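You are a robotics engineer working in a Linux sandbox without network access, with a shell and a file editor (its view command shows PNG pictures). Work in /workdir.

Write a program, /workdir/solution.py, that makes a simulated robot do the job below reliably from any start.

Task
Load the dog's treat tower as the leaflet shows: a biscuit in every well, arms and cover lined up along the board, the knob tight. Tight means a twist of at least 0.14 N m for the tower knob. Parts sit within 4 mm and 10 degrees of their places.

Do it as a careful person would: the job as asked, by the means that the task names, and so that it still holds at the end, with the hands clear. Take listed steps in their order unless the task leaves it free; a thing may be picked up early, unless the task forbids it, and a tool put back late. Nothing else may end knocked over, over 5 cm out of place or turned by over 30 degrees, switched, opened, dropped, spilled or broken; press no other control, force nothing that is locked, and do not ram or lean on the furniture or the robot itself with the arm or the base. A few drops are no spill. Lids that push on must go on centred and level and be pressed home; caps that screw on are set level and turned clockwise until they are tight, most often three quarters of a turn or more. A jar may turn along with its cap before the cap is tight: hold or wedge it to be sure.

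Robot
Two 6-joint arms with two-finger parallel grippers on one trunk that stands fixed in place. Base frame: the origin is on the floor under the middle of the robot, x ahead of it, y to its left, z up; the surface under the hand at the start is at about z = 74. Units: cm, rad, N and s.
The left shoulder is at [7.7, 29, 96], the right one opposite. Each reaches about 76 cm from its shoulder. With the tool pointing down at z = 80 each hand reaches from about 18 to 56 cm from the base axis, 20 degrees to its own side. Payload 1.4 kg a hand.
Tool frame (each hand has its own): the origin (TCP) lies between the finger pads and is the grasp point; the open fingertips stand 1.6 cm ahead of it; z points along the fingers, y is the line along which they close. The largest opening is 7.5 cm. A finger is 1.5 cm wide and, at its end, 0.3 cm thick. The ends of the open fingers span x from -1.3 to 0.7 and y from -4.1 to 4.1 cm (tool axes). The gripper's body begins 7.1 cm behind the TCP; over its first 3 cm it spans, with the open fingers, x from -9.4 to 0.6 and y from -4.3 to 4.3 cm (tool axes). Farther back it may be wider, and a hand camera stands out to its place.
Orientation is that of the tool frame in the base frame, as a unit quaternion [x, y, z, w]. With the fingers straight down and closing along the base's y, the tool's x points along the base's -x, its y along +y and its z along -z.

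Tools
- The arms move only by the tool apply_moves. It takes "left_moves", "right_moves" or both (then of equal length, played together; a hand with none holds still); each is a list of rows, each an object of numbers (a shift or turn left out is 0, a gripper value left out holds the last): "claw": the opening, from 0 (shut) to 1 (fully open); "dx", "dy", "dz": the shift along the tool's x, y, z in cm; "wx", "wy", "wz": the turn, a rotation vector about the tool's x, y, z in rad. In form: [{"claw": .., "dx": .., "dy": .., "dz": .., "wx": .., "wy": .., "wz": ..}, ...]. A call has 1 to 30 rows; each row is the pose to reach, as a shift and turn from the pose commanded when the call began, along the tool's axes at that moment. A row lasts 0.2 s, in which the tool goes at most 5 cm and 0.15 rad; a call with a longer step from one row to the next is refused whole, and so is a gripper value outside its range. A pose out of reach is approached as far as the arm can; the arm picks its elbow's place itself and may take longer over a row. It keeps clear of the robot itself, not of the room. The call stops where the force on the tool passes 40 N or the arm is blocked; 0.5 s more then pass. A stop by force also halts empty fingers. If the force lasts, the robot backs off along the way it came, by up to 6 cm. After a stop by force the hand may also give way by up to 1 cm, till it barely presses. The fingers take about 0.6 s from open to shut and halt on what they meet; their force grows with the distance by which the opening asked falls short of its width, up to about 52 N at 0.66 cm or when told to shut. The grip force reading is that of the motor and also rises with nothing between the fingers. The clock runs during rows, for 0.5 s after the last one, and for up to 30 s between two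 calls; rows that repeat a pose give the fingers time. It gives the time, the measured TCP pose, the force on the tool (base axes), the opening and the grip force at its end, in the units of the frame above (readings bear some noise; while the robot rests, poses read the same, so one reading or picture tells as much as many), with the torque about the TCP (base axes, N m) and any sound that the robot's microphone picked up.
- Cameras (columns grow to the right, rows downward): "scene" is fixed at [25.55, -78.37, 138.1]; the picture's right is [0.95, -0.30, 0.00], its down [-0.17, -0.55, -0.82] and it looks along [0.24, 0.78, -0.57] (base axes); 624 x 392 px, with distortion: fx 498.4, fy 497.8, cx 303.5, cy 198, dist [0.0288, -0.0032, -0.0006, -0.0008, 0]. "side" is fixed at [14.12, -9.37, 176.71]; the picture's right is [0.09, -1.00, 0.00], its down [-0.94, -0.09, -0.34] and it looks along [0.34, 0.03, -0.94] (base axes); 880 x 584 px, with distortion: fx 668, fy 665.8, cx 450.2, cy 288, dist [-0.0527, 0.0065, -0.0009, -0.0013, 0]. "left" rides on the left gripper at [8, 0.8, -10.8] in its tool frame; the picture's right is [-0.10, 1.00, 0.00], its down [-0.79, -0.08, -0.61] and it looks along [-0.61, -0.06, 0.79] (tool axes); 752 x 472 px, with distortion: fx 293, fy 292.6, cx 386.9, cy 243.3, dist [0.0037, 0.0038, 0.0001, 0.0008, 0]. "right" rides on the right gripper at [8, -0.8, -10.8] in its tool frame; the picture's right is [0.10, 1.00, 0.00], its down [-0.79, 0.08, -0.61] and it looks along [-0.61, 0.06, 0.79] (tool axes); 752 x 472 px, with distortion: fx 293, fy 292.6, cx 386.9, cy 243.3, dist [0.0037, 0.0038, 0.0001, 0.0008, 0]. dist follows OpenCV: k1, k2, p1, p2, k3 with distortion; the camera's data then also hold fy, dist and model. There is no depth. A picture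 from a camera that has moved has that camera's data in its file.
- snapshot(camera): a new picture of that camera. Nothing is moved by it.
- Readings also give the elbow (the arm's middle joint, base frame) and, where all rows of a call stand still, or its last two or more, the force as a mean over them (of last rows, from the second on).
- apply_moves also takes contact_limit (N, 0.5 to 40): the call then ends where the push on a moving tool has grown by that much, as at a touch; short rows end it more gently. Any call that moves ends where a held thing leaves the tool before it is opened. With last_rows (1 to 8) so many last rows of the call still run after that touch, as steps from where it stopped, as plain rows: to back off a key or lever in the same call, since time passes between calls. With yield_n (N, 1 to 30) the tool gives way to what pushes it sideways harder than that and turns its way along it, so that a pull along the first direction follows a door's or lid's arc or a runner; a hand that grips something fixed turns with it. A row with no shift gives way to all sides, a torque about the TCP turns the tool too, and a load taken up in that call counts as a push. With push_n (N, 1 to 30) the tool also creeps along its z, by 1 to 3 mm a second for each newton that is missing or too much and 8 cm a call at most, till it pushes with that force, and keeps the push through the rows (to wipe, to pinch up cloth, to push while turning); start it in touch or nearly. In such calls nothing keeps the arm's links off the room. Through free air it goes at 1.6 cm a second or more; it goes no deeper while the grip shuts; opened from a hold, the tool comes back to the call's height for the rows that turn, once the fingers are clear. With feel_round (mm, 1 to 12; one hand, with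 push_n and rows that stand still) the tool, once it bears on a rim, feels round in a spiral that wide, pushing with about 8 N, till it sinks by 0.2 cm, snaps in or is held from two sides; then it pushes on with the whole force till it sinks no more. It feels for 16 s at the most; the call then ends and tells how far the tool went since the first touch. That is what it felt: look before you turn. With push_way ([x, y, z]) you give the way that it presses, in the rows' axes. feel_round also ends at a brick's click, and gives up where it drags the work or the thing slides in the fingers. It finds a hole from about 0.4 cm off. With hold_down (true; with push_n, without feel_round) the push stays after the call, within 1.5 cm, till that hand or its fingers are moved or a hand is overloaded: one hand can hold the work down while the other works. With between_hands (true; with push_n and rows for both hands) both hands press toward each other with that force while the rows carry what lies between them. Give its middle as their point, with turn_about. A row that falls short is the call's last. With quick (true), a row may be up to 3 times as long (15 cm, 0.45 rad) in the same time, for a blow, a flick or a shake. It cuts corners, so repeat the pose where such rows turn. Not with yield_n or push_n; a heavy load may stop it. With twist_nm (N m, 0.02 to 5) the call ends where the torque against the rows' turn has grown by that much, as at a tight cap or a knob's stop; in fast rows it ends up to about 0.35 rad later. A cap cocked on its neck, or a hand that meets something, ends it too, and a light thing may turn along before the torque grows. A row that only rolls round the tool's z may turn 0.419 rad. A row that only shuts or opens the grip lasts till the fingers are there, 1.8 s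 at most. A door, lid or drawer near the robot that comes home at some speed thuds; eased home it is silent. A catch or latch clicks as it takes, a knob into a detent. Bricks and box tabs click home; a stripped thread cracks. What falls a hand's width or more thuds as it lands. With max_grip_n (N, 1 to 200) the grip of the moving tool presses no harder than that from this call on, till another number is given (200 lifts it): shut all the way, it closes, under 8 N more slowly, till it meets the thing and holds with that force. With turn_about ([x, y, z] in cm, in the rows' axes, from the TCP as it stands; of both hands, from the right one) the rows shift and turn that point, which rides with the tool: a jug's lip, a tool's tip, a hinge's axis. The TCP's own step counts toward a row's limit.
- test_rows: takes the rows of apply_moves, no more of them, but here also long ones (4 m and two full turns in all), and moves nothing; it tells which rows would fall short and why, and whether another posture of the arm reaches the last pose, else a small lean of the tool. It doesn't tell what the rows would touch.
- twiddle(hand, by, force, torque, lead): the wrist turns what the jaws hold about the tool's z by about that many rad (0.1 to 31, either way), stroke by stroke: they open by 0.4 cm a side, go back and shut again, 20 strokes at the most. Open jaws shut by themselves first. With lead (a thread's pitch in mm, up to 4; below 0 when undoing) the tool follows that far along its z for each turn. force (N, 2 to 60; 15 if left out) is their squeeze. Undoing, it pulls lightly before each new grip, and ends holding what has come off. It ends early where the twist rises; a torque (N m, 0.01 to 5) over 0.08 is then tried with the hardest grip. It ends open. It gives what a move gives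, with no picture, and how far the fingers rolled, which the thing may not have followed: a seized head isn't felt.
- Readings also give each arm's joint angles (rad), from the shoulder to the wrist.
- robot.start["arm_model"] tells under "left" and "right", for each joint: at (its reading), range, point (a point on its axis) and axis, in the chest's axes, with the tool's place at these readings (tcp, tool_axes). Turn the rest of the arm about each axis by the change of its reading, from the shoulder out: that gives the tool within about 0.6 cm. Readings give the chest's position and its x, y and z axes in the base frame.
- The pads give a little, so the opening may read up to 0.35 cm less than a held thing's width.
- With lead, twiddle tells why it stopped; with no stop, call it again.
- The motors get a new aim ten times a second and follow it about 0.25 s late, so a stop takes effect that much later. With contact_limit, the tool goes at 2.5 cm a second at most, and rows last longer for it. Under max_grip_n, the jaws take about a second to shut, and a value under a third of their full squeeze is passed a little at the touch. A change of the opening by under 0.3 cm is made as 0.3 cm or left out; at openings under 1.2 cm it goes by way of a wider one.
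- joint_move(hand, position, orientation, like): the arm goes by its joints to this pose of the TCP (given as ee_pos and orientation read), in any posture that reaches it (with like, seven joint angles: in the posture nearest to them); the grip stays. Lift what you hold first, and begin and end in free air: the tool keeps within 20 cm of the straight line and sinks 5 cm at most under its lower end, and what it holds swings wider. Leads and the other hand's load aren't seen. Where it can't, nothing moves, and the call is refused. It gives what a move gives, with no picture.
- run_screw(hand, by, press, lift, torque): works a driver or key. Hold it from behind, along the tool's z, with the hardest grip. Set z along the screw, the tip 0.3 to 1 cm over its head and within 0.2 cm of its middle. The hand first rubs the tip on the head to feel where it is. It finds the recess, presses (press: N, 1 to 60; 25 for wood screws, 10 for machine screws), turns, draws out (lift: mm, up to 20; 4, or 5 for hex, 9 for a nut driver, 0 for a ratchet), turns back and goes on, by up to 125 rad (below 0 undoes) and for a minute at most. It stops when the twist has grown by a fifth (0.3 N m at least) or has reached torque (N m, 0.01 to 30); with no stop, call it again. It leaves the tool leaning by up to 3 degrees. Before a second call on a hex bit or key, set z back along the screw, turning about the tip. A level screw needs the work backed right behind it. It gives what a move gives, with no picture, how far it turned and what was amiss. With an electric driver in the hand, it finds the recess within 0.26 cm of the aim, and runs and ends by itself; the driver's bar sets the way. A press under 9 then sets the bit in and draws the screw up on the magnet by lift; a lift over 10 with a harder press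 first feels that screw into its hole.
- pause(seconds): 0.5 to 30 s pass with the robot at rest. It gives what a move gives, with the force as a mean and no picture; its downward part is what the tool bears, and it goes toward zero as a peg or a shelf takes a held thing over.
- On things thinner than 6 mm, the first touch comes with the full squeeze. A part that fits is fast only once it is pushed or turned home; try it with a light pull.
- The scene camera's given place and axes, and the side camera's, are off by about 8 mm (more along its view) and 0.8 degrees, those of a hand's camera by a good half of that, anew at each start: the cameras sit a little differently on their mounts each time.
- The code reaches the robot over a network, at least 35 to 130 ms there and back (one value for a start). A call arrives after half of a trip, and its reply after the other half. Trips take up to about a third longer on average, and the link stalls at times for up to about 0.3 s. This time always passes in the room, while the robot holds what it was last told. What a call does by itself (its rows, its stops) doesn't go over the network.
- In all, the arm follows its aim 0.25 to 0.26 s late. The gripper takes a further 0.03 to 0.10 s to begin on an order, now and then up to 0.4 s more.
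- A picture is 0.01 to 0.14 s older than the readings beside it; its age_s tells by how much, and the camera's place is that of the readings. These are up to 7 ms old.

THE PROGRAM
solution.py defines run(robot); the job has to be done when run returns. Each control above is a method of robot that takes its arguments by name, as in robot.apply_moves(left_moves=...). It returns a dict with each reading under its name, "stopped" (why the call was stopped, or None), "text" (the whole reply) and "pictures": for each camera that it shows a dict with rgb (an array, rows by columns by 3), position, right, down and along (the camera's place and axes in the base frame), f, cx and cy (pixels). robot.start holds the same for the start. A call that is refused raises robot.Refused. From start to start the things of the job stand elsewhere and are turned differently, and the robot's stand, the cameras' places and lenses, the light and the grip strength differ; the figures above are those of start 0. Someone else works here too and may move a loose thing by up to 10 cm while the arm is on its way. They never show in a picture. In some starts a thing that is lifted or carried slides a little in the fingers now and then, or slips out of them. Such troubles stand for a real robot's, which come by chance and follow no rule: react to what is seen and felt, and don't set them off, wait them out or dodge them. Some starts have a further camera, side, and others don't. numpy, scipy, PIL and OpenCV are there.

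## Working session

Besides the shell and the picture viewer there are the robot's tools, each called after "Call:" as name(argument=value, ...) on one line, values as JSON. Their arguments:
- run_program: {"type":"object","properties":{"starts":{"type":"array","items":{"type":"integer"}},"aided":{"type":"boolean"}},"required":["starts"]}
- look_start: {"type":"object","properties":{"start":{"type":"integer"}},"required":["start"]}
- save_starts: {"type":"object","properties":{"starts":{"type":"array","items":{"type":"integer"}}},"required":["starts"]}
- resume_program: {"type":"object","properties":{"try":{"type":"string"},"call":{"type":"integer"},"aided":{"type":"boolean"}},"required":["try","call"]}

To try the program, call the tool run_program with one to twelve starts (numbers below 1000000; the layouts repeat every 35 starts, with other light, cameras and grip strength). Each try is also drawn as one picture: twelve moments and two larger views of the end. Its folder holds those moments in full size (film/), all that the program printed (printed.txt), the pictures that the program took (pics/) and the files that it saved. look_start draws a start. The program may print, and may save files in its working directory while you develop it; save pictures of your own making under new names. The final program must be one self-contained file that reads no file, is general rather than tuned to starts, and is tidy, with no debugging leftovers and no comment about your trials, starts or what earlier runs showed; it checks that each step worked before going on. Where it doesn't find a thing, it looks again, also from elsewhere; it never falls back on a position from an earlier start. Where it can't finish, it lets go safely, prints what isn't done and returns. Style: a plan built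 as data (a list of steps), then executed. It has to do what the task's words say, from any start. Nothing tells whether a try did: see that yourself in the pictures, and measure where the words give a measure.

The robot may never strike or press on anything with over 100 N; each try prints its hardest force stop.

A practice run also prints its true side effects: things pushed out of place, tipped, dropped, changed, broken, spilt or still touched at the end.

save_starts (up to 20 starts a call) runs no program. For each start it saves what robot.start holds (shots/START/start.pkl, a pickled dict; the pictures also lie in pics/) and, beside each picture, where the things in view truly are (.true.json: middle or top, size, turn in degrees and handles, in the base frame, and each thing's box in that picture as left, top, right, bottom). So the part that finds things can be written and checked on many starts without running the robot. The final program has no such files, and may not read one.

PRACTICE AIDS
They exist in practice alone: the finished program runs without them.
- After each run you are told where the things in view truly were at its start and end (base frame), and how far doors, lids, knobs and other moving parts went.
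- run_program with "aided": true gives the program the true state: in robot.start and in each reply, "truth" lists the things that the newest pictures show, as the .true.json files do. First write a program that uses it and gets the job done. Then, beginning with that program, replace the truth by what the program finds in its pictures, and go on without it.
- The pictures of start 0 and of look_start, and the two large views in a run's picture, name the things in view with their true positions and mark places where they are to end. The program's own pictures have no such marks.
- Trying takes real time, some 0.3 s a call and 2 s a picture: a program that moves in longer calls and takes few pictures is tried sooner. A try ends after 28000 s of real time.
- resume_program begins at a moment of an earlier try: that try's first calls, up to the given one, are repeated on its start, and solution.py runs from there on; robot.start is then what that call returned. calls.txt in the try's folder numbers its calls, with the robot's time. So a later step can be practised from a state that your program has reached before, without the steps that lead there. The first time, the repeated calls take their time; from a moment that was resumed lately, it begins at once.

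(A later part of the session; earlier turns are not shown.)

```bash
cd /workdir && cat build.sh && wc -l src/* dev/*.py && cat src/a_head.py src/b_shapes.py
```

```text
#!/bin/bash
# build.sh [extra dev files]: joins the sources into solution.py
cd /workdir; python3 - "$@" <<'PY'
import glob,sys
parts=[open(f).read().strip('\n') for f in sorted(glob.glob('src/[a-z]_*.py'))+sys.argv[1:]]
open('solution.py','w').write('\n\n\n'.join(parts)+'\n')
PY
python3 -m py_compile solution.py && wc -l solution.py
    82 src/a_head.py
   152 src/b_shapes.py
   295 src/c_vision.py
    77 src/d_arm.py
   208 src/e_hand.py
   200 src/f_scene.py
   143 src/g_plan.py
   235 src/h_skills.py
    30 src/z_main.py
    17 dev/b1.py
    14 dev/b2.py
    21 dev/b3.py
     4 dev/b4.py
    32 dev/b5.py
    35 dev/colstat.py
    18 dev/common.py
     8 dev/drawing.py
    30 dev/e1.py
    25 dev/e2.py
    32 dev/e3.py
    19 dev/e4.py
    12 dev/e5.py
    14 dev/explib.py
    33 dev/kin.py
    47 dev/kinsim.py
    18 dev/mkres.py
    16 dev/plot.py
    40 dev/r.py
    30 dev/replay.py
    52 dev/shapefit.py
     6 dev/show1.py
    15 dev/t1.py
    15 dev/t10.py
     4 dev/t11.py
    10 dev/t12.py
    32 dev/t13.py
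    17 dev/t14.py
    26 dev/t15.py
    10 dev/t16.py
    14 dev/t17.py
    19 dev/t18.py
    16 dev/t19.py
    23 dev/t2.py
    21 dev/t20.py
    22 dev/t21.py
    17 dev/t3.py
    26 dev/t4.py
    23 dev/t5.py
    12 dev/t6.py
    34 dev/t7.py
    24 dev/t8.py
     7 dev/t9.py
    14 dev/tri.py
    18 dev/vis.py
    82 dev/wrap.py
     1 dev/x.py
  2447 total
"""Loads the dog's treat tower: arm, two biscuits (three times), cover, knob."""
from functools import lru_cache

import cv2
import numpy as np
from scipy.optimize import least_squares
from scipy.spatial import ConvexHull
from scipy.spatial.transform import Rotation

# ---------------------------------------------------------------- sizes (cm)
TABLE = 74.0
BOARD_L, BOARD_W, BOARD_H, BOARD_CORNER = 28.0, 17.0, 3.3, 2.25
POST_R, POST_H, STUD_R, STUD_TOP = 0.79, 11.65, 0.38, 12.9
END_R, WAIST, WELL_AT, WELL_R, WELL_DEPTH, HOLE_R = 2.91, 4.0, 6.8, 2.0, 1.8, 0.84
ARM_H, COVER_H = 2.4, 1.4
BISCUIT_R, BISCUIT_H = 1.5, 1.47
KNOB_R, KNOB_H, KNOB_SIDES = 1.97, 2.38, 12
FULL_GAP = 7.5
UP = np.array([0.0, 0.0, 1.0])


# ---------------------------------------------------------------- poses
def turn(v):
    return cv2.Rodrigues(np.asarray(v, float))[0]


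def turn_vector(R):
    return Rotation.from_matrix(R).as_rotvec()


def pose(p=(0, 0, 0), R=np.eye(3)):
    T = np.eye(4)
    T[:3, :3], T[:3, 3] = R, p
    return T


def flat(x, y, z, yaw=0.0):
    return pose((x, y, z), turn(UP * yaw))


def inverse(T):
    return pose(-T[:3, :3].T @ T[:3, 3], T[:3, :3].T)


def carry(T, points):
    return np.asarray(points, float) @ T[:3, :3].T + T[:3, 3]


def yaw_of(T):
    return np.arctan2(T[1, 0], T[0, 0])


def wrap(angle, period=2 * np.pi):
    return (angle + period / 2) % period - period / 2


def heading(yaw):
    return np.array([np.cos(yaw), np.sin(yaw), 0.0])


def length(v):
    return float(np.linalg.norm(v))


def twist(T, target):
    """The shift and the turn, in base axes, that lead from one pose to another."""
    return np.r_[target[:3, 3] - T[:3, 3], turn_vector(target[:3, :3] @ T[:3, :3].T)]


def twisted(T, step):
    return pose(T[:3, 3] + step[:3], turn(step[3:]) @ T[:3, :3])


def shifted(T, shift):
    return pose(T[:3, 3] + shift, T[:3, :3])


def tool_pose(p, yaw, tilt):
    """Fingers down, closing level, and swung by tilt toward the heading yaw."""
    return pose(p, turn(UP * yaw) @ turn([0, -tilt, 0]) @ np.diag([-1.0, 1.0, -1.0]))


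# ---------------------------------------------------------------- shapes
class Solid:
    """A convex body: its faces, and points along its edges that may lie on its outline."""

    def __init__(self, corners, spacing=0.45):
        self.corners = corners = np.asarray(corners, float)
        hull = ConvexHull(corners)
        self.planes = np.unique(hull.equations.round(6), axis=0)
        self.uppers = self.planes[self.planes[:, 2] > -0.01]
        self.middle = (corners.min(0) + corners.max(0)) / 2
        self.radius = np.linalg.norm(corners - self.middle, axis=1).max()
        rows = []
        for face, others in enumerate(hull.neighbors):
            for k, other in enumerate(others):
                one, two = hull.equations[face], hull.equations[other]
                if other > face and one[:3] @ two[:3] < 0.99999:
                    a, b = corners[np.delete(hull.simplices[face], k)]
                    n = int(np.ceil(length(b - a) / spacing))
                    rows += [np.r_[a + (b - a) * (i + 0.5) / n, (b - a) / n, one[:3], two[:3]] for i in range(n)]
        self.points, self.steps, self.face_a, self.face_b = np.split(np.array(rows), 4, axis=1)

    def outline(self, eye):
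        """Points, edge steps and outward directions of the outline as seen from eye."""
        sight = eye - self.points
        on = (sight * self.face_a).sum(1) * (sight * self.face_b).sum(1) < 0
        return self.points[on], self.steps[on], (self.face_a + self.face_b)[on]

    def entry(self, eye, points, grow=0.0):
        """Where each ray from eye enters the body (1 is at its point; inf is a miss)."""
        rays = points - eye
        out = np.full(len(points), np.inf)
        near = (np.linalg.norm(np.cross(rays, self.middle - eye), axis=1)
                < (self.radius + 2 * grow + 0.1) * np.linalg.norm(rays, axis=1))
        if near.any():
            room = grow - self.planes[:, 3] - self.planes[:, :3] @ eye
            rate = rays[near] @ self.planes[:, :3].T
            rate[np.abs(rate) < 1e-9] = 1e-9
            at = room / rate
            first = np.where(rate < 0, at, 0).max(1)
            last = np.where(rate > 0, at, np.inf).min(1)
            out[near] = np.where(first < last, first, np.inf)
        return out


def circle(radius, sides=32, x=0.0):
    a = np.arange(sides) * 2 * np.pi / sides
    return np.c_[x + radius * np.cos(a), radius * np.sin(a)]


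def rounded_rectangle(half_x, half_y, corner):
    a = np.linspace(0, np.pi / 2, 7)
    quarter = np.c_[half_x - corner + corner * np.cos(a), half_y - corner + corner * np.sin(a)]
    return np.vstack([quarter * (i, j) for i in (1, -1) for j in (1, -1)])


def prism(outline, low, high, bevel):
    """An upright prism with bevelled rims; outline(inset) gives its corners."""
    rings = [(bevel, low), (0, low + bevel), (0, high - bevel), (bevel, high)]
    return Solid(np.vstack([np.c_[outline(i), np.full(len(outline(i)), z)] for i, z in rings]))


def box(xs, ys, zs):
    return Solid([(x, y, z) for x in xs for y in ys for z in zs], spacing=2.0)


class Shape:
    """Convex bodies, round holes (x, radius) in the top face, and the weight (N)."""

    def __init__(self, solids, height, holes=(), weight=0.0):
        self.solids, self.height, self.holes, self.weight = solids, height, holes, weight
        self.long = max(np.abs(solid.corners[:, 0]).max() for solid in solids) > 5

    def open_to(self, eye, points):
        """Which points are seen through a hole in the top face."""
        out = np.zeros(len(points), bool)
        for x, radius in self.holes if eye[2] > self.height + 1 else ():
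            through = eye + (points - eye) * (self.height - eye[2]) / np.minimum(points[:, 2:] - eye[2], -0.1)
            out |= ((np.hypot(through[:, 0] - x, through[:, 1]) < radius - 0.05)
                    & (np.hypot(points[:, 0] - x, points[:, 1]) < radius))
        return out

    def hole_rims(self, eye):
        """Points, edge steps and directions into the hole, for what shows of each dark opening."""
        for x, radius in self.holes if eye[2] > self.height + 1 else ():
            centre = np.array([x, 0, 0])
            way = np.c_[circle(1.0, 24), np.zeros(24)]
            rings = [(radius + HOLE_BEVEL, self.height), (radius, self.height - HOLE_BEVEL)]
            for (r, z), (r_other, z_other) in (rings, rings[::-1]):
                points = centre + way * r + UP * z
                through = eye + (points - eye) * (z_other - eye[2]) / (z - eye[2])
                on = np.linalg.norm((through - centre)[:, :2], axis=1) < r_other
                yield points[on], np.cross(UP, way[on]) * r * np.pi / 12, -way[on]


HOLE_BEVEL = 0.07
ARM_BEVEL, BOARD_BEVEL = 0.08, 0.35


def swivel_shape(height, wells, weight):
    def waist(inset):
        return np.array([(x, y * (WAIST / 2 - inset)) for x in (-WELL_AT, WELL_AT) for y in (-1, 1)])

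    ends = [prism(lambda inset, x=x: circle(END_R - inset, x=x), 0, height, ARM_BEVEL) for x in (-WELL_AT, WELL_AT)]
    holes = [(0, HOLE_R)] + [(x, WELL_R) for x in (-WELL_AT, WELL_AT) if wells]
    return Shape(ends + [prism(waist, 0, height, ARM_BEVEL)], height, holes, weight)


def make_shapes():
    return {
        "arm": swivel_shape(ARM_H, True, 0.8),
        "cover": swivel_shape(COVER_H, False, 0.6),
        "biscuit": Shape([prism(lambda i: circle(BISCUIT_R - i, 24), 0, BISCUIT_H, 0.1)], BISCUIT_H),
        "knob": Shape([prism(lambda i: circle(KNOB_R - i, KNOB_SIDES), 0, KNOB_H, 0.04)], KNOB_H),
        "board": Shape([prism(lambda i: rounded_rectangle(BOARD_L / 2 - i, BOARD_W / 2 - i, BOARD_CORNER - i),
                              0, BOARD_H, BOARD_BEVEL)], BOARD_H),
        "post": Shape([prism(lambda i: circle(POST_R - i, 24), BOARD_H - 0.3, POST_H, 0.25),
                       prism(lambda i: circle(STUD_R - i, 16), POST_H - 0.2, STUD_TOP, 0.08)], STUD_TOP),
    }


SHAPES = make_shapes()

# A finger's sections: z, far x, near x, and its inner and outer face from the pad's plane.
FINGER = [(1.6, -0.45, 0.7, 0.0, 0.2), (0.6, -1.45, 0.7, 0.0, 0.32), (-1.25, -3.0, 0.7, 0.06, 0.66),
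          (-4.85, -6.0, 0.7, 0.15, 2.12), (-5.7, -7.0, 0.7, 0.24, 2.35)]


def finger_shape(side):
    def section(z, far, near, inner, outer):
        return [(x, side * y, z) for x in (far, near) for y in (inner, outer)]

    return Shape([Solid(section(*a) + section(*b), 0.25) for a, b in zip(FINGER, FINGER[1:])], 0.0)


FINGERS = {side: finger_shape(side) for side in (-1, 1)}
PALM = Shape([box((-9.4, 0.7), (-6.2, 6.2), (-7.1, -5.7)), box((-9.4, 0.7), (-4.6, 4.6), (-20.0, -7.1))], 0.0)


@lru_cache
def gripper_points(gap, sign):
    """Points on the underside of a gripper: those of its fingertips, and all others."""
    edges = np.vstack([solid.points[::2] for solid in FINGERS[1].solids]) + (0, gap / 2, 0)
    fingers = np.vstack([edges, edges * (1, -1, 1)])
    palm = [(x, y, -5.7) for x in np.linspace(-9.4, 0.7, 11) for y in np.linspace(-6, 6, 13)]
    flank = [(0.7, y, z) for y in np.linspace(-4.3, 4.3, 9) for z in np.linspace(-10, -6, 5)]
    wrist = [(x, y, z) for x, y in circle(3.2, 12, -4.4) for z in np.linspace(-20, -11, 7)]
    stalk = [(x, 0.7 * sign, -11.6) for x in np.linspace(-1, 7, 9)]
    cube = np.array([(x, y, z) for x in (-1, 0, 1) for y in (-1, 0, 1) for z in (-1, 0, 1)]) * 1.15
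    camera = cube @ turn([0, 0.658, 0]) + (8.67, 0.7 * sign, -11.67)
    return fingers, np.vstack([palm, flank, wrist, stalk, camera])
```

```bash
cd /workdir && cat src/c_vision.py src/d_arm.py
```

```text
# ---------------------------------------------------------------- vision
class Body:
    """A pose, given in its parent's frame, and how far a fit may move it along its own six axes."""

    def __init__(self, name, local, shape=None, colour=None, parent=None, doubt=0.0):
        self.name, self.local, self.shape, self.colour, self.parent = name, local, shape, colour, parent
        self.doubt = np.zeros(6) + doubt
        self.support = self.seen = 0.0

    @property
    def pose(self):
        return self.local if self.parent is None else self.parent.pose @ self.local

    @property
    def place(self):
        return self.pose[:3, 3]

    def chain(self):
        return [self] + (self.parent.chain() if self.parent else [])


# Hue and its spread (degrees), and the range of saturation, of each colour.
COLOURS = {"blue": (215, 22, 0.25, 1.0), "green": (115, 32, 0.22, 1.0), "yellow": (45, 8, 0.7, 1.0),
           "white": (40, 40, 0.0, 0.42), "red": (5, 13, 0.5, 1.0), "biscuit": (28, 7, 0.5, 0.85),
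           "wood": (32, 8, 0.42, 0.78)}


def likeness(rgb, colour):
    """How well each colour fits a named one, from 0 to 1."""
    hsv = cv2.cvtColor(np.ascontiguousarray(rgb, np.float32).reshape(1, -1, 3), cv2.COLOR_RGB2HSV)
    hue, saturation, value = np.moveaxis(hsv.reshape(rgb.shape), -1, 0)
    if colour == "dark":
        return np.clip((0.6 - value) / 0.15, 0, 1) * np.clip((1.1 - saturation) / 0.6, 0, 1)
    if colour == "steel":
        return np.clip((0.65 - saturation) / 0.3, 0.1, 1)
    middle, spread, low, high = COLOURS[colour]
    off = np.maximum(low - saturation, saturation - high).clip(0) / 0.08
    tint = np.abs(wrap(hue - middle, 360)) / spread * (np.clip(saturation / 0.25, 0, 1) if low == 0 else 1)
    return np.exp(-0.5 * tint ** 4 - 0.5 * off ** 2) * np.clip(value / 0.08, 0, 1)


class View:
    """A picture, the camera that took it, and the parts of its hand that are in the way."""

    def __init__(self, picture, camera, blockers=()):
        self.rgb = cv2.GaussianBlur(picture["rgb"].astype(np.float32) / 255, (0, 0), 0.7)
        self.focus = np.array([picture["f"], picture.get("fy", picture["f"])])
        self.centre = np.array([picture["cx"], picture["cy"]]) + PIXEL_OFFSET
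        self.dist = picture.get("dist", np.zeros(5))
        self.size = np.array(self.rgb.shape[1::-1])
        self.camera, self.blockers, self.likeness = camera, list(blockers), {}

    def project(self, points):
        """Pixels of points in the base frame, and whether they lie in the picture."""
        q = carry(inverse(self.camera.pose), points)
        x, y = (q[:, :2] / np.maximum(q[:, 2:], 0.1)).clip(-2, 2).T
        k1, k2, p1, p2, k3 = self.dist
        r = x * x + y * y
        radial = 1 + r * (k1 + r * (k2 + r * k3))
        pixels = np.c_[x * radial + 2 * p1 * x * y + p2 * (r + 2 * x * x),
                       y * radial + p1 * (r + 2 * y * y) + 2 * p2 * x * y] * self.focus + self.centre
        return pixels, (q[:, 2] > 1.5) & (pixels > 3).all(1) & (pixels < self.size - 4).all(1)

    def slopes(self, points):
        """How the pixels change with the points: one 2 x 3 matrix each."""
        R = self.camera.pose[:3, :3]
        q = (points - self.camera.place) @ R
        S = np.zeros((len(q), 2, 3))
        S[:, 0, 0] = S[:, 1, 1] = 1
        S[:, :, 2] = -q[:, :2] / q[:, 2:]
        return (S * self.focus[:, None] / q[:, 2, None, None]) @ R.T

    def colours(self, pixels):
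        pixels = pixels.astype(np.float32)
        return cv2.remap(self.rgb, pixels[..., 0], pixels[..., 1], cv2.INTER_LINEAR, borderMode=cv2.BORDER_REPLICATE)

    def hidden(self, points, bodies, grow=0.0):
        """Which points have one of the bodies in front of them."""
        out = np.zeros(len(points), bool)
        for body in bodies:
            back = inverse(body.pose)
            eye, local = carry(back, self.camera.place), carry(back, points)
            behind = np.zeros(len(points), bool)
            for solid in body.shape.solids:
                behind |= solid.entry(eye, local, grow if body.colour in ("dark", None) else -0.03) < 0.995
            out |= behind & ~body.shape.open_to(eye, local)
        return out

    def covered(self, bodies, grow):
        """A mask of the pixels that show one of the bodies."""
        mask = np.zeros(self.rgb.shape[:2], np.uint8)
        for body in bodies:
            for solid in body.shape.solids:
                points = carry(body.pose, solid.points)
                points = points[carry(inverse(self.camera.pose), points)[:, 2] > 1]
                if len(points) > 2:
                    cv2.fillConvexPoly(mask, cv2.convexHull(self.project(points)[0].astype(np.int32)), 1)
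        return cv2.dilate(mask, np.ones((2 * grow + 1,) * 2, np.uint8))


PIXEL_OFFSET = -0.5


def camera_pose(picture):
    axes = np.c_[picture["right"], picture["down"], picture["along"]]
    return pose(picture["position"], Rotation.from_matrix(axes).as_matrix())


class Edges:
    """The visible outline of one body in one view, and the picture's edges across it."""
    STEP = 0.5

    def __init__(self, view, body, others, reach):
        self.view, self.body = view, body
        T = body.pose
        eye = carry(inverse(T), view.camera.place)
        groups = []
        for solid in body.shape.solids:
            points, steps, outward = solid.outline(eye)
            free = np.ones(len(points), bool)
            for other in body.shape.solids:
                if other is not solid:
                    free &= np.isinf(other.entry(eye, points, -0.005))
            groups.append(np.c_[points, steps, outward, np.zeros(len(points))][free])
        groups += [np.c_[np.hstack(rim), np.ones(len(rim[0]))] for rim in body.shape.hole_rims(eye)]
        rows = np.vstack(groups)
        rows = rows[view.project(carry(T, rows[:, :3]))[1]]
        rows = rows[~view.hidden(carry(T, rows[:, :3]), others, 0.12)]
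        self.points, self.rim = rows[:, :3], rows[:, 9] > 0
        self.count = len(rows)
        if self.count:
            world = carry(T, self.points)
            S = view.slopes(world)
            along = np.einsum("nij,nj->ni", S, rows[:, 3:6] @ T[:3, :3].T)
            size = np.linalg.norm(along, axis=1) + 1e-9
            normal = np.c_[along[:, 1], -along[:, 0]] / size[:, None]
            outward = np.einsum("nij,nj->ni", S, rows[:, 6:9] @ T[:3, :3].T)
            self.normal = normal * np.where((normal * outward).sum(1) < 0, -1, 1)[:, None]
            self.weight = np.minimum(size, 6.0) / 6.0
            self.origin = view.project(world)[0]
            self.offsets = np.arange(-reach, reach + 0.1, self.STEP)
            self.score = self.edge_score(reach)

    def edge_score(self, reach):
        """Along each normal: how much the picture looks like the body's edge, and where that edge lies."""
        pad = 6
        along = np.arange(-reach - pad * self.STEP, reach + pad * self.STEP + 0.1, self.STEP)
        rgb = self.view.colours(self.origin[:, None] + self.normal[:, None] * along[None, :, None])
        like = likeness(rgb, self.body.colour)
        n = len(self.offsets)

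        def at(values, k):
            return values[:, pad + k:pad + k + n]

        level = np.maximum(at(rgb, -4), at(rgb, 4)).max(2) + 0.05
        change = np.linalg.norm(at(rgb, 1) - at(rgb, -1), axis=2)
        contrast = np.linalg.norm(at(rgb, 3) - at(rgb, -3), axis=2) / level
        darker = (at(rgb, -4) - at(rgb, 4)).max(2) / level
        inside, outside = at(like, -5), at(like, 5)
        if self.body.colour in ("dark", "white"):
            sign = -1 if self.body.colour == "dark" else 1
            outside = outside * np.clip(1 - sign * (at(rgb, -5) - at(rgb, 5)).mean(2) / level / 0.2, 0, 1)
        kind = np.where(self.rim[:, None], np.clip(darker / 0.2, 0, 1) * (0.3 + 0.7 * inside),
                        (0.05 + 0.95 * inside) * (1 - 0.8 * outside))
        before, after = np.roll(change, 1, 1), np.roll(change, -1, 1)
        peak = (change >= before) & (change > after)
        peak[:, [0, -1]] = False
        bend = np.minimum(before - 2 * change + after, -1e-9)
        self.where = self.offsets + self.STEP * (0.5 * (before - after) / bend).clip(-0.5, 0.5)
        return peak * kind * np.clip((contrast - 0.03) / 0.15, 0, 1)

    def misses(self, width):
        """For each point: how far its likeliest edge lies, and how much that edge counts."""
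        world = carry(self.body.pose, self.points)
        moved = ((self.view.project(world)[0] - self.origin) * self.normal).sum(1)
        apart = self.where - moved[:, None]
        worth = self.score / (1 + (apart / width) ** 2) ** 2
        best = worth.argmax(1)
        rows = np.arange(self.count)
        return world, apart[rows, best], worth[rows, best] * self.weight


def outlines(shown, blockers, reach):
    found = [Edges(view, body, [b for b in {*bodies, *blockers, *view.blockers} if b is not body], reach)
             for view, bodies in shown.items() for body in bodies]
    return [edges for edges in found if edges.count >= 4]


def rough_turn(view, sets, reach):
    """Turns the camera by the shift of the picture that puts most outline points on edges."""
    tool = view.camera.parent
    sets = [e for e in sets if e.view is view and tool not in e.body.chain()]
    if not sets:
        return
    grid = np.arange(-reach, reach + 0.1, 2.0)
    shifts = np.stack(np.meshgrid(grid, grid), -1).reshape(-1, 2)
    total = np.zeros(len(shifts))
    for e in sets:
        wide = cv2.GaussianBlur(cv2.dilate(e.score.astype(np.float32), np.ones((1, 9), np.uint8)), (9, 1), 3)
        index = ((e.normal @ shifts.T - e.offsets[0]) / e.STEP).round().astype(int).clip(0, len(e.offsets) - 1)
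        total += e.weight @ np.take_along_axis(wide, index, 1) / np.sqrt(e.weight.sum() + 5)
    du, dv = shifts[(total * (1 - 0.3 * (shifts ** 2).sum(1) / reach ** 2)).argmax()] / view.focus
    tool.local = view.camera.pose @ pose(R=turn([dv, -du, 0])) @ inverse(view.camera.local)


def fit(shown, blockers=(), reach=12):
    """Moves cameras and bodies, each within its doubt, until the bodies that each view shows lie on its edges."""
    bodies = list(dict.fromkeys(body for group in shown.values() for body in group))
    nodes = list(dict.fromkeys(n for b in bodies + [view.camera for view in shown] for n in b.chain() if n.doubt.any()))
    slot = {n: slice(6 * i, 6 * i + 6) for i, n in enumerate(nodes)}
    start = [n.local for n in nodes]
    stiffness = np.concatenate([1 / np.maximum(n.doubt, 1e-5) ** 2 for n in nodes])
    if reach > 18:
        sets = outlines(shown, blockers, reach)
        for view in shown:
            rough_turn(view, sets, reach)
    for stage, widths in ((min(reach, 18), np.array([12, 9, 7, 5]) * min(reach, 18) / 18), (9, (5, 4, 3, 2.2)), (4, (2, 1.5, 1.2, 1.2))):
        sets = outlines(shown, blockers, stage)
        for width in widths:
            H = np.diag(stiffness)
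            away = [inverse(a) @ n.local for a, n in zip(start, nodes)]
            g = -stiffness * np.concatenate([np.r_[d[:3, 3], turn_vector(d[:3, :3])] for d in away])
            for e in sets:
                world, miss, weight = e.misses(width)
                pull = np.einsum("ni,nij->nj", e.normal, e.view.slopes(world))
                J = np.zeros((e.count, len(g)))
                for sign, chain in ((1, e.body.chain()), (-1, e.view.camera.chain())):
                    for node in chain:
                        if node in slot:
                            T = node.pose
                            J[:, slot[node]] += sign * np.c_[pull @ T[:3, :3],
                                                                 np.cross(world - T[:3, 3], pull) @ T[:3, :3]]
                weight = weight / (0.7 * width) ** 2
                H += J.T @ (J * weight[:, None])
                g += J.T @ (miss * weight)
            step = np.linalg.solve(H, g)
            for node in nodes:
                s = step[slot[node]]
                node.local = node.local @ pose(s[:3], turn(s[3:]))
    for body in bodies:
        own = [e for e in sets if e.body is body]
        body.seen = sum(e.weight.sum() for e in own)
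        body.support = sum(e.misses(2.0)[2].sum() for e in own) / (body.seen + 1e-9)
    return sets


# The table as a grid of cells, for searches and for heights.
CELL, CORNER, CELLS = 0.4, np.array([10.0, -68.0]), (210, 340)
GRID = np.c_[np.indices(CELLS).reshape(2, -1).T * CELL + CORNER, np.zeros(CELLS[0] * CELLS[1])]


def footprint(shape, yaw, grow):
    """The cells, around a middle one, that a shape stands on."""
    half = int((max(np.abs(solid.corners[:, :2]).max() for solid in shape.solids) * 1.2 + 2) / CELL)
    mask = np.zeros((2 * half + 1,) * 2, np.uint8)
    for solid in shape.solids:
        corners = carry(flat(0, 0, 0, yaw), solid.corners)[:, 1::-1] / CELL + half
        cv2.fillConvexPoly(mask, cv2.convexHull((corners * 16).astype(np.int32)), 1, shift=4)
    change = cv2.dilate if grow > 0 else cv2.erode
    return change(mask, disc(abs(grow))).astype(np.float32)


def disc(cells):
    return cv2.getStructuringElement(cv2.MORPH_ELLIPSE, (2 * cells + 1,) * 2)


def sightings(view, body, blockers, count, floor=TABLE):
    """The likeliest poses, with their scores, at which a thing of this shape and colour lies in a view."""
    if body.colour not in view.likeness:
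        view.likeness[body.colour] = likeness(view.rgb, body.colour)
    like, shown = view.likeness[body.colour], 1 - view.covered([*blockers, *view.blockers], 3)
    filled, valid = np.ones(len(GRID), np.float32), np.ones(len(GRID), np.float32)
    for z in (0.25, body.shape.height - 0.15):
        pixels, inside = view.project(GRID + UP * (floor + z))
        at = tuple(np.where(inside[:, None], pixels + 0.5, 0).astype(int).T[::-1])
        valid *= inside * shown[at]
        value = like[at]
        if body.colour == "white" and valid.any():
            light = view.rgb.max(2)[at]
            value = value * np.clip((light / np.median(light[valid > 0]) - 1.12) / 0.2, 0, 1)
        filled = np.minimum(filled, value)
    filled, valid = (filled * valid).reshape(CELLS).astype(np.float32), valid.reshape(CELLS)
    yaws = np.radians(np.arange(0, 180, 6)) if body.shape.long else [0.0]
    scores = []
    for yaw in yaws:
        inner = footprint(body.shape, yaw, -1)
        ring = footprint(body.shape, yaw, 4) - footprint(body.shape, yaw, 1)
        scores.append(cv2.filter2D(filled + 0.25 * (1 - valid), -1, inner / inner.sum())
                      - 1.5 * cv2.filter2D(filled, -1, ring / ring.sum()))
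    best, which = np.max(scores, 0), np.argmax(scores, 0).ravel()
    peaks = np.flatnonzero((best >= cv2.dilate(best, disc(6))) & (best > 0.35))
    peaks = peaks[np.argsort(-best.ravel()[peaks])[:count]]
    return [(flat(*GRID[i, :2], floor, yaws[which[i]]), float(best.ravel()[i])) for i in peaks]


# ---------------------------------------------------------------- kinematics
def cross(a, b):
    return np.array([a[1] * b[2] - a[2] * b[1], a[2] * b[0] - a[0] * b[2], a[0] * b[1] - a[1] * b[0]])


def angle_about(axis, a, b):
    """The turn about an axis that leads from one direction to another."""
    return np.arctan2(axis @ cross(a, b), a @ b - (a @ axis) * (b @ axis))


class Chain:
    """The six moving joints of one arm: swing, shoulder, elbow, and the wrist's pitch, yaw and roll."""

    def __init__(self, start, side):
        model = start["arm_model"][side]
        chest = pose(start["chest position"], np.array(start["chest axes"]).T)
        self.moving = [i for i, (low, high) in enumerate(model["range"]) if high > low]
        self.rest = np.array(model["at"])[self.moving]
        self.low, self.high = np.array(model["range"])[self.moving].T
        self.points = p = carry(chest, np.array(model["point"])[self.moving])
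        axes = np.array(model["axis"])[self.moving] @ chest[:3, :3].T
        self.axes = a = axes / np.linalg.norm(axes, axis=1)[:, None]
        self.tool = chest @ pose(model["tcp"], Rotation.from_matrix(np.array(model["tool_axes"]).T).as_matrix())
        self.wrist = p[5] + a[5] * ((p[4] - p[5]) @ a[5])

    def links(self, q):
        """How each link has moved from its rest."""
        T, out = np.eye(4), []
        for point, axis, angle in zip(self.points, self.axes, q - self.rest):
            R = turn(axis * angle)
            T = T @ pose(point - R @ point, R)
            out.append(T)
        return np.array(out)

    def forward(self, q):
        return self.links(q)[-1] @ self.tool

    def joints(self, q):
        """The tool's pose, and each joint's place and axis."""
        links = self.links(q)
        places = np.einsum("nij,nj->ni", links[:, :3, :3], self.points) + links[:, :3, 3]
        return links[-1] @ self.tool, places, np.einsum("nij,nj->ni", links[:, :3, :3], self.axes)

    def jacobian(self, q):
        T, places, axes = self.joints(q)
        return T, np.vstack([np.cross(axes, T[:3, 3] - places).T, axes.T])

    def solve(self, target):
        """The joint angles for a pose, elbow up; the arm stretches toward one that is too far."""
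        p, a = self.points, self.axes
        motion = target @ inverse(self.tool)
        wrist = carry(motion, self.wrist)
        swing = angle_about(a[0], self.wrist - p[0], wrist - p[0])
        back = turn(-swing * a[0])
        wrist, R = back @ (wrist - p[0]) + p[0], back @ motion[:3, :3]
        along = R @ a[5]
        sideways = a[1] * np.sign(cross(a[4], a[5]) @ a[1])
        yaw = np.arcsin(np.clip(along @ sideways, -1, 1)) - np.arcsin(a[5] @ sideways)
        yawed = turn(a[4] * yaw)
        pitch = angle_about(a[1], yawed @ a[5], along)
        pitched = turn(a[1] * pitch)
        roll = angle_about(a[5], a[4], (pitched @ yawed).T @ R @ a[4])
        span = wrist - pitched @ (self.wrist - p[3]) - p[1]
        upper, fore = p[2] - p[1], p[3] - p[2]
        bend = np.arccos(np.clip((span @ span - upper @ upper - fore @ fore) / (2 * length(upper) * length(fore)), -1, 1))
        elbow = bend - angle_about(a[1], upper, fore)
        shoulder = angle_about(a[1], upper + turn(a[1] * elbow) @ fore, span)
        return self.rest + [swing, shoulder, elbow, pitch - shoulder - elbow, yaw, roll]

    def room(self, q):
        """How far the joints are from their stops, and the elbow from being straight."""
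        return min((q - self.low).min(), (self.high - q).min(), (q[2] - STRAIGHT) / 2)


STRAIGHT = 0.34
```

```bash
cd /workdir && cat src/e_hand.py src/f_scene.py
```

```text
# ---------------------------------------------------------------- motion
# For each joint: stiffness (N cm/rad), half the band in which friction holds it, how far it sags,
# half its backlash, and the scatter of a small step (rad).
STIFFNESS = np.array([8000, 8000, 8000, 1000, 1000, 1000.0])
FRICTION = np.array([0.007, 0.027, 0.015, 0.017, 0.014, 0.014])
SAG = np.array([0, 0.006, 0.003, 0.0015, 0.001, 0])
BACKLASH = np.array([0.0033, 0, 0, 0, 0.0025, 0.0015])
SCATTER = np.array([0.0012, 0.004, 0.005, 0.003, 0.0015, 0.0015])


class Trouble(Exception):
    """A step didn't go as planned."""


def between(a, b, shift=4.0, angle=0.12):
    """Poses on the straight way from a to b, no more than so far apart."""
    step = twist(a, b)
    n = max(1, int(np.ceil(max(length(step[:3]) / shift, length(step[3:]) / angle))))
    return [twisted(a, step * (i + 1) / n) for i in range(n)]


def eased(a, b, shift=4.0, angle=0.12):
    """The same way, slowing down toward its end."""
    step = twist(a, b)
    n = int(np.ceil(1.5 * max(length(step[:3]) / shift, length(step[3:]) / angle))) + 2
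    t = (np.arange(n) + 1) / n
    return [twisted(a, step * k) for k in t * t * (3 - 2 * t)]


def gripper(tool, gap):
    """The two fingers and the palm."""
    fingers = [Body("finger", pose((0, s * gap / 2, 0)), FINGERS[s], "dark", tool) for s in (-1, 1)]
    return fingers + [Body("palm", pose(), PALM, None, tool)]


class Hand:
    """One arm: where its tool truly is, and moves that allow for its soft, sticking joints."""

    def __init__(self, robot, side):
        self.robot, self.side, self.sign = robot, side, 1 if side == "left" else -1
        self.chain = Chain(robot.start, side)
        self.base = self.chain.points[0] * (1, 1, 0)
        self.offset, self.shift, self.fix = np.zeros(6), np.zeros(3), np.zeros(6)
        self.lead = {1: FRICTION - SAG, -1: -FRICTION - SAG}
        self.links = self.chain.rest
        self.held = None
        self.tool = Body("tool", pose())
        mount = inverse(self.reading(robot.start)) @ camera_pose(robot.start["pictures"][side])
        self.camera = Body("camera", mount, parent=self.tool)
        self.read(robot.start)
        self.home, self.aim, self.adrift = self.motors, self.chain.forward(self.motors), True

    def reading(self, reply):
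        return pose(reply[self.side + "_ee_pos"], Rotation.from_quat(reply[self.side + "_orientation"]).as_matrix())

    def read(self, reply):
        """Takes over the readings; the tool's place refines the coarse joint angles."""
        q = np.array(reply[self.side + "_joint angles"])[self.chain.moving]
        T, J = self.chain.jacobian(q)
        weighed = J.T * np.repeat([1 / 0.02, 1 / 0.0015], 3) ** 2
        self.motors = q + np.linalg.solve(weighed @ J + np.eye(6) / 0.0008 ** 2, weighed @ twist(T, self.reading(reply)))
        self.links = np.clip(self.links, self.motors - BACKLASH, self.motors + BACKLASH)
        self.gap = reply[self.side + "_finger_gap"]
        self.tool.local = twisted(self.modelled(), self.fix)

    def adjust(self, offset):
        """Sets the joints' offsets. Those of the wrist leave the tool's place at the start as it was read."""
        turned = self.chain.forward(self.home + offset * (0, 0, 0, 1, 1, 1))
        self.offset, self.shift = offset, twist(turned, self.chain.forward(self.home))[:3]
        self.forget()

    def forget(self):
        """Drops the correction from the last picture, which holds only nearby."""
        self.fix = np.zeros(6)
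        self.tool.local = self.modelled()

    def modelled(self, links=None):
        return shifted(self.chain.forward((self.links if links is None else links) + self.offset), self.shift)

    def angles(self, T):
        return self.chain.solve(shifted(twisted(T, -self.fix), -self.shift)) - self.offset

    def room(self, T):
        return self.chain.room(self.angles(T))

    def outward(self, p):
        return np.arctan2(p[1] - self.base[1], p[0] - self.base[0])

    def picture(self):
        return self.robot.snapshot(camera=self.side)["pictures"][self.side]

    def bend(self, q, force=(0, 0, 0)):
        """How far the aim must lead the joints to bear what is held, and to push with a force."""
        T, J = self.chain.jacobian(q)
        wrench = np.r_[force, 0, 0, 0.0]
        if self.held:
            lift = UP * self.held.shape.weight
            wrench += np.r_[lift, cross(T[:3, :3] @ self.held.local[:3, 3], lift)]
        return J.T @ wrench / STIFFNESS

    def centred(self, q):
        """The aim at which friction holds the motors at q most surely."""
        return q + (self.lead[1] + self.lead[-1]) / 2 + self.bend(q)

    def synchronise(self):
        """In free air, makes the commanded pose known again by commanding the present one."""
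        aim = self.chain.forward(self.centred(self.motors))
        reply = self.robot.joint_move(hand=self.side, position=aim[:3, 3].tolist(),
                                      orientation=Rotation.from_matrix(aim[:3, :3]).as_quat().tolist())
        self.aim, self.adrift = aim, False
        self.read(reply)

    def send(self, aims, gap=None, **options):
        """Commands joint angles, a row each, and with them an opening."""
        rows, last = [], self.aim
        for q in aims:
            T = self.chain.forward(np.clip(q, self.chain.low, self.chain.high))
            rows += between(last, T, 4.8, 0.14)
            last = T
        for first in range(0, len(rows), 30):
            moves = []
            for T in rows[first:first + 30]:
                step = inverse(self.aim) @ T
                numbers = np.r_[step[:3, 3], turn_vector(step[:3, :3])].tolist()
                moves.append(dict(zip(("dx", "dy", "dz", "wx", "wy", "wz"), numbers)))
                if gap is not None:
                    moves[-1]["claw"] = gap / FULL_GAP
            self.command(moves, T, **options)

    def command(self, moves, aim, **options):
        reply = self.robot.apply_moves(**{self.side + "_moves": moves}, **options)
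        self.aim = self.reading(reply) if reply["stopped"] else aim
        self.read(reply)
        if "out of reach" in reply["text"]:
            self.aim, self.adrift = self.chain.forward(self.centred(self.motors)), True
            raise Trouble(f"the {self.side} hand fell short")
        if reply["stopped"]:
            raise Trouble(reply["stopped"])

    def aims(self, path, force=(0, 0, 0)):
        """Aims that lead each joint along a path by its friction and its backlash."""
        trail, slack, out = self.links, self.motors - self.links, []
        for q in path:
            trail = np.clip(trail, q - 0.002, q + 0.002)
            way = np.where(np.abs(q - trail) > 0.001, np.sign(q - trail), 0)
            slack = np.where(way, way * BACKLASH, slack)
            lead = (self.lead[1] * (1 + way) + self.lead[-1] * (1 - way)) / 2
            out.append(q + slack + lead + self.bend(q, force))
        return out, way, q + slack

    def run(self, path, gap=None, free=True):
        """Follows a path of joint angles; in free air, learns each joint's lead from where it stops."""
        before = self.motors
        aims, way, motors = self.aims(path)
        aims += [aims[-1], self.centred(motors)]
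        self.links = path[-1]
        self.send(aims, gap)
        if free and not self.adrift:
            short = np.clip(motors - self.motors, -0.012, 0.012)
            rate = np.where(np.abs(motors - before) > 0.015, 0.4, 0.15)
            for s in (1, -1):
                self.lead[s] = self.lead[s] + short * rate * np.where(way == s, 1, 0.3 * np.abs(way))

    def follow(self, poses, gap=None, free=True):
        path = [self.angles(T) for T in poses]
        if min(self.chain.room(q) for q in path) < min(-0.04, self.chain.room(self.links) - 0.02):
            raise Trouble(f"the {self.side} hand doesn't reach that far")
        self.run(path, gap, free)

    def move(self, target, gap=None, free=True, pace=4.0):
        self.follow(eased(self.tool.pose, target, pace), gap, free)

    def settle(self, target, across=0.1, height=0.2, angle=0.025, body=None, tries=6):
        """Small steps, by the joints that make them best, till the tool or what it holds is at a pose."""
        body = body or self.tool
        allowed = np.array([across, across, height, angle, angle, 1.5 * angle])
        for attempt in range(tries + 1):
            miss = twist(body.pose, target) / allowed
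            if max(length(miss[:2]), abs(miss[2]), length(miss[3:5]), abs(miss[5])) < 1:
                return True
            if attempt < tries:
                T, J = self.chain.jacobian(self.links + self.offset)
                J[:3] += np.cross(J[3:].T, body.place - self.tool.place).T
                self.run([self.links + surest_step(J / allowed[:, None], miss)] * 2)
        return False

    def grip(self, gap, force=200):
        """Opens or shuts the fingers where they are."""
        for _ in range(3):
            before = self.gap
            self.command([{"claw": gap / FULL_GAP}], self.aim, max_grip_n=force)
            if abs(self.gap - gap) < 0.15 or abs(self.gap - before) < 0.05:
                break


def surest_step(J, miss):
    """The joint steps that leave the least miss, counting the scatter of each joint that is moved."""
    best, least = None, np.inf
    for choice in range(1, 64):
        moved = (choice >> np.arange(6)) & 1 > 0
        step = np.zeros(6)
        step[moved] = np.linalg.solve(J[:, moved].T @ J[:, moved] + 100 * np.eye(moved.sum()), J[:, moved].T @ miss)
        left = length(miss - J @ step) ** 2 + ((J * SCATTER)[:, moved] ** 2).sum()
        if left < least and np.abs(step[moved]).min() > 0.0012:
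            best, least = step, left
    return np.zeros(6) if best is None else best


# ---------------------------------------------------------------- the scene
# Places for the left hand (the right one mirrors them): x, y, z, heading and tilt in degrees, opening.
PARK = (32, 36, 100, 0, 10, FULL_GAP)
LOOKOUTS = [(38, 14, 101, -20, 5, 0.0), (46, 10, 99, -25, 18, FULL_GAP), (52, 17, 94, -30, 36, 3.0),
            (49, 34, 99, 0, 18, 0.0), PARK]
LYING = np.array([1, 1, 0, 0, 0, 0.08])
HAND_DOUBT = np.array([0.3, 0.3, 0.3, 0.007, 0.007, 0.007])
OFFSET_DOUBT = np.repeat([0.006, 0.05], 3)
SYMMETRY = {"board": 2, "arm": 2, "cover": 2, "biscuit": 24, "knob": KNOB_SIDES}


def station(hand, place):
    x, y, z, yaw, tilt, _ = place
    return tool_pose((x, y * hand.sign, z), np.radians(yaw) * hand.sign, np.radians(tilt))


class Thing(Body):
    """A part of the job. Its parent is the tool that holds it or the part it sits on; on the table it has none."""

    def __init__(self, name, kind, colour):
        super().__init__(name, pose(), SHAPES[kind], colour)
        self.kind, self.known = kind, False

    def lay(self, T, parent=None):
        self.parent, self.known = parent, True
        self.local = T if parent is None else inverse(parent.pose) @ T

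    def face(self, yaw):
        """Renames its axes, so that x points as nearly to a heading as its symmetry allows."""
        off = yaw - yaw_of(self.pose)
        self.local = self.local @ flat(0, 0, 0, off - wrap(off, 2 * np.pi / SYMMETRY[self.kind]))

    def leeway(self):
        """How far a picture may correct its pose."""
        if self.parent is None:
            return LYING * (0.5, 0.5, 1, 1, 1, 0.4 * self.shape.long + 2 * (self.kind == "knob"))
        if self.parent.name == "tool":
            return np.array([0.5, 0.2, 0.4, 0.02, 0.08, 0.02])
        if self.kind == "biscuit":
            return np.array([0.3, 0.3, 0.2, 0, 0, 0])
        return np.array([0, 0, 0.1 * (self.kind == "knob"), 0, 0, 0.08])


class Shot(View):
    """A hand's picture that keeps its own copy of the hand, so that the hand may move on."""

    def __init__(self, hand, picture):
        self.hand, self.picture, self.links, self.gap = hand, picture, hand.links, hand.gap
        self.tool = Body("tool", hand.tool.pose, doubt=HAND_DOUBT)
        super().__init__(picture, Body("camera", hand.camera.local, parent=self.tool), gripper(self.tool, hand.gap))

    def reset(self):
        self.tool.local, self.camera.local = self.hand.modelled(self.links), self.hand.camera.local


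def fit_mount(hand, shots):
    """Finds from the fingers' outlines where the camera sits on the hand."""
    camera = Body("camera", pose())
    tool = Body("tool", inverse(hand.camera.local), parent=camera, doubt=[0.5, 0.5, 0.5, 0.006, 0.006, 0.006])
    views = [View(shot.picture, camera, gripper(tool, shot.gap)) for shot in shots]
    fit({view: view.blockers[:2] for view in views}, reach=18)
    hand.camera.local = inverse(tool.local)


def fit_offsets(hands, board, seen):
    """Finds the joints' offsets from tool poses seen relative to the board; returns the board's pose."""
    def misses(x):
        for hand, offset in zip(hands, x[3:].reshape(2, 6)):
            hand.adjust(offset)
        rows = [twist(shot.hand.modelled(shot.links), flat(x[0], x[1], TABLE, x[2]) @ T) for shot, T in seen.items()]
        return np.r_[(np.array(rows) / np.repeat([0.2, 0.006], 3)).ravel(), x[3:] / np.tile(OFFSET_DOUBT, 2)]

    start = np.r_[board.place[:2], yaw_of(board.pose), hands[0].offset, hands[1].offset]
    x = least_squares(misses, start, loss="soft_l1", x_scale=np.r_[1, 1, np.full(13, 0.02)]).x
    misses(x)
    return flat(x[0], x[1], TABLE, x[2])


class Scene:
    """The hands and the things of the job, as the hand cameras have seen them."""

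    def __init__(self, robot):
        self.hands = [Hand(robot, "left"), Hand(robot, "right")]
        self.board = Thing("board", "board", "wood")
        self.post = Body("post", pose(), SHAPES["post"], "steel", self.board)
        self.parts = {name: Thing(name, kind, colour) for name, kind, colour in (
            ("blue arm", "arm", "blue"), ("yellow arm", "arm", "yellow"), ("green arm", "arm", "green"),
            ("cover", "cover", "white"), ("knob", "knob", "red"))}
        self.biscuits = [Thing("biscuit", "biscuit", "biscuit") for _ in range(6)]
        self.things = [self.board, *self.parts.values(), *self.biscuits]

    def bodies(self, *without):
        known = [thing for thing in self.things if thing.known and thing not in without]
        return known + [self.post] * (self.board in known)

    def stack(self):
        """The arms and the cover that are on the post."""
        return [part for part in self.parts.values() if part.parent is self.board and part.shape.long]

    def board_in(self, shot):
        """The tool's pose relative to the board, if the shot shows the board well."""
        board = Thing("board", "board", "wood")
        shot.reset()
        for T, _ in sightings(shot, board, [], 1):
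            board.lay(T)
            board.doubt, shot.tool.doubt = LYING * 2, HAND_DOUBT * 6
            shown = {shot: [board, Body("post", pose(), SHAPES["post"], "steel", board)]}
            fit(shown, reach=18)
            fit(shown, reach=18)
            shot.tool.doubt = HAND_DOUBT
            if board.support > 0.5 and board.seen > 40:
                if not self.board.known:
                    self.board.lay(board.pose)
                flip = np.pi * (abs(wrap(yaw_of(board.pose) - yaw_of(self.board.pose))) > np.pi / 2)
                return inverse(board.pose @ flat(0, 0, 0, flip)) @ shot.tool.pose
        return None

    def calibrate(self, shots):
        """Finds the cameras' mounts, the joints' offsets and all things; says whether the shots agree."""
        for thing in self.things:
            thing.known = False
        for hand in self.hands:
            fit_mount(hand, [shot for shot in shots if shot.hand is hand])
        for _ in range(2):
            seen = {shot: T for shot in shots if (T := self.board_in(shot)) is not None}
            if len({shot.hand for shot in seen}) < 2:
                return False
            self.board.lay(fit_offsets(self.hands, self.board, seen))
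        for shot in shots:
            shot.reset()
        self.refine(shots)
        self.locate(self.things[1:], shots)
        for shot in shots:
            shot.tool.doubt = HAND_DOUBT * 3
        self.refine(shots)
        back = inverse(self.board.pose)
        change = fit_offsets(self.hands, self.board, {shot: back @ shot.tool.pose for shot in shots}) @ back
        for thing in self.things:
            thing.local = change @ thing.local
        return all(e.misses(2.0)[2].sum() > 0.45 * e.weight.sum()
                   for e in self.edges if e.body is self.board and e.weight.sum() > 30)

    def locate(self, things, views):
        """Searches the views for things that lie on the table."""
        for thing in things:
            thing.known = False
        doubts = {node: node.doubt for view in views for node in view.camera.chain()}
        for node in doubts:
            node.doubt = np.zeros(6)
        for colour in dict.fromkeys(thing.colour for thing in things):
            wanted = [thing for thing in things if thing.colour == colour]
            others = self.bodies()
            found = [s for view in views for s in sightings(view, wanted[0], others, len(wanted) + 2)]
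            tried = []
            for T, _ in sorted(found, key=lambda s: -s[1]):
                if not wanted or len(tried) > 12 or any(length(twist(T, other) * (1, 1, 1, 8, 8, 8)) < 1.2 for other in tried):
                    continue
                tried.append(T)
                thing, yaw = wanted[0], yaw_of(wanted[0].pose)
                thing.parent, thing.local, thing.doubt = None, T, LYING
                thing.face(yaw)
                fit({view: [thing] for view in views}, self.bodies(), reach=14)
                apart = clearance(thing.place + UP * 0.5, self.bodies()) > 1.0
                if thing.support > 0.45 and thing.seen > 4 and apart:
                    wanted.pop(0).known = True
        for node, doubt in doubts.items():
            node.doubt = doubt

    def refine(self, views, reach=14):
        """Fits the cameras and the known things; what the views don't bear out stays where it was."""
        bodies = self.bodies()
        before = {body: body.local for body in bodies}
        for thing in self.things:
            thing.doubt = thing.leeway()
        self.edges = fit({view: bodies for view in views}, reach=reach)
        for body, local in before.items():
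            if body.support < 0.3 or body.seen < 4:
                body.local = local

    def look(self, hand, *wanted):
        """Corrects a hand and the things from a picture, and searches it for what has been moved."""
        view = View(hand.picture(), hand.camera, gripper(hand.tool, hand.gap))
        start, hand.tool.doubt = hand.tool.local, HAND_DOUBT
        self.refine([view], 17)
        odd = [thing for thing in self.things if thing.parent is None and (
            thing in wanted and not (thing.known and thing.support > 0.55)
            or thing.known and thing.seen > 12 and thing.support < 0.25)]
        if odd:
            hand.tool.local = start
            for thing in odd:
                local, support = thing.local, thing.support * thing.known
                self.locate([thing], [view])
                if support > max(0.35, thing.support * thing.known):
                    thing.lay(local)
            self.refine([view], 17)
        hand.tool.doubt = np.zeros(6)
        hand.fix = twist(hand.modelled(), hand.tool.pose)
        for thing in wanted:
            if not thing.known or thing.support < 0.3:
                raise Trouble(f"the {thing.name} isn't where it was")
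```

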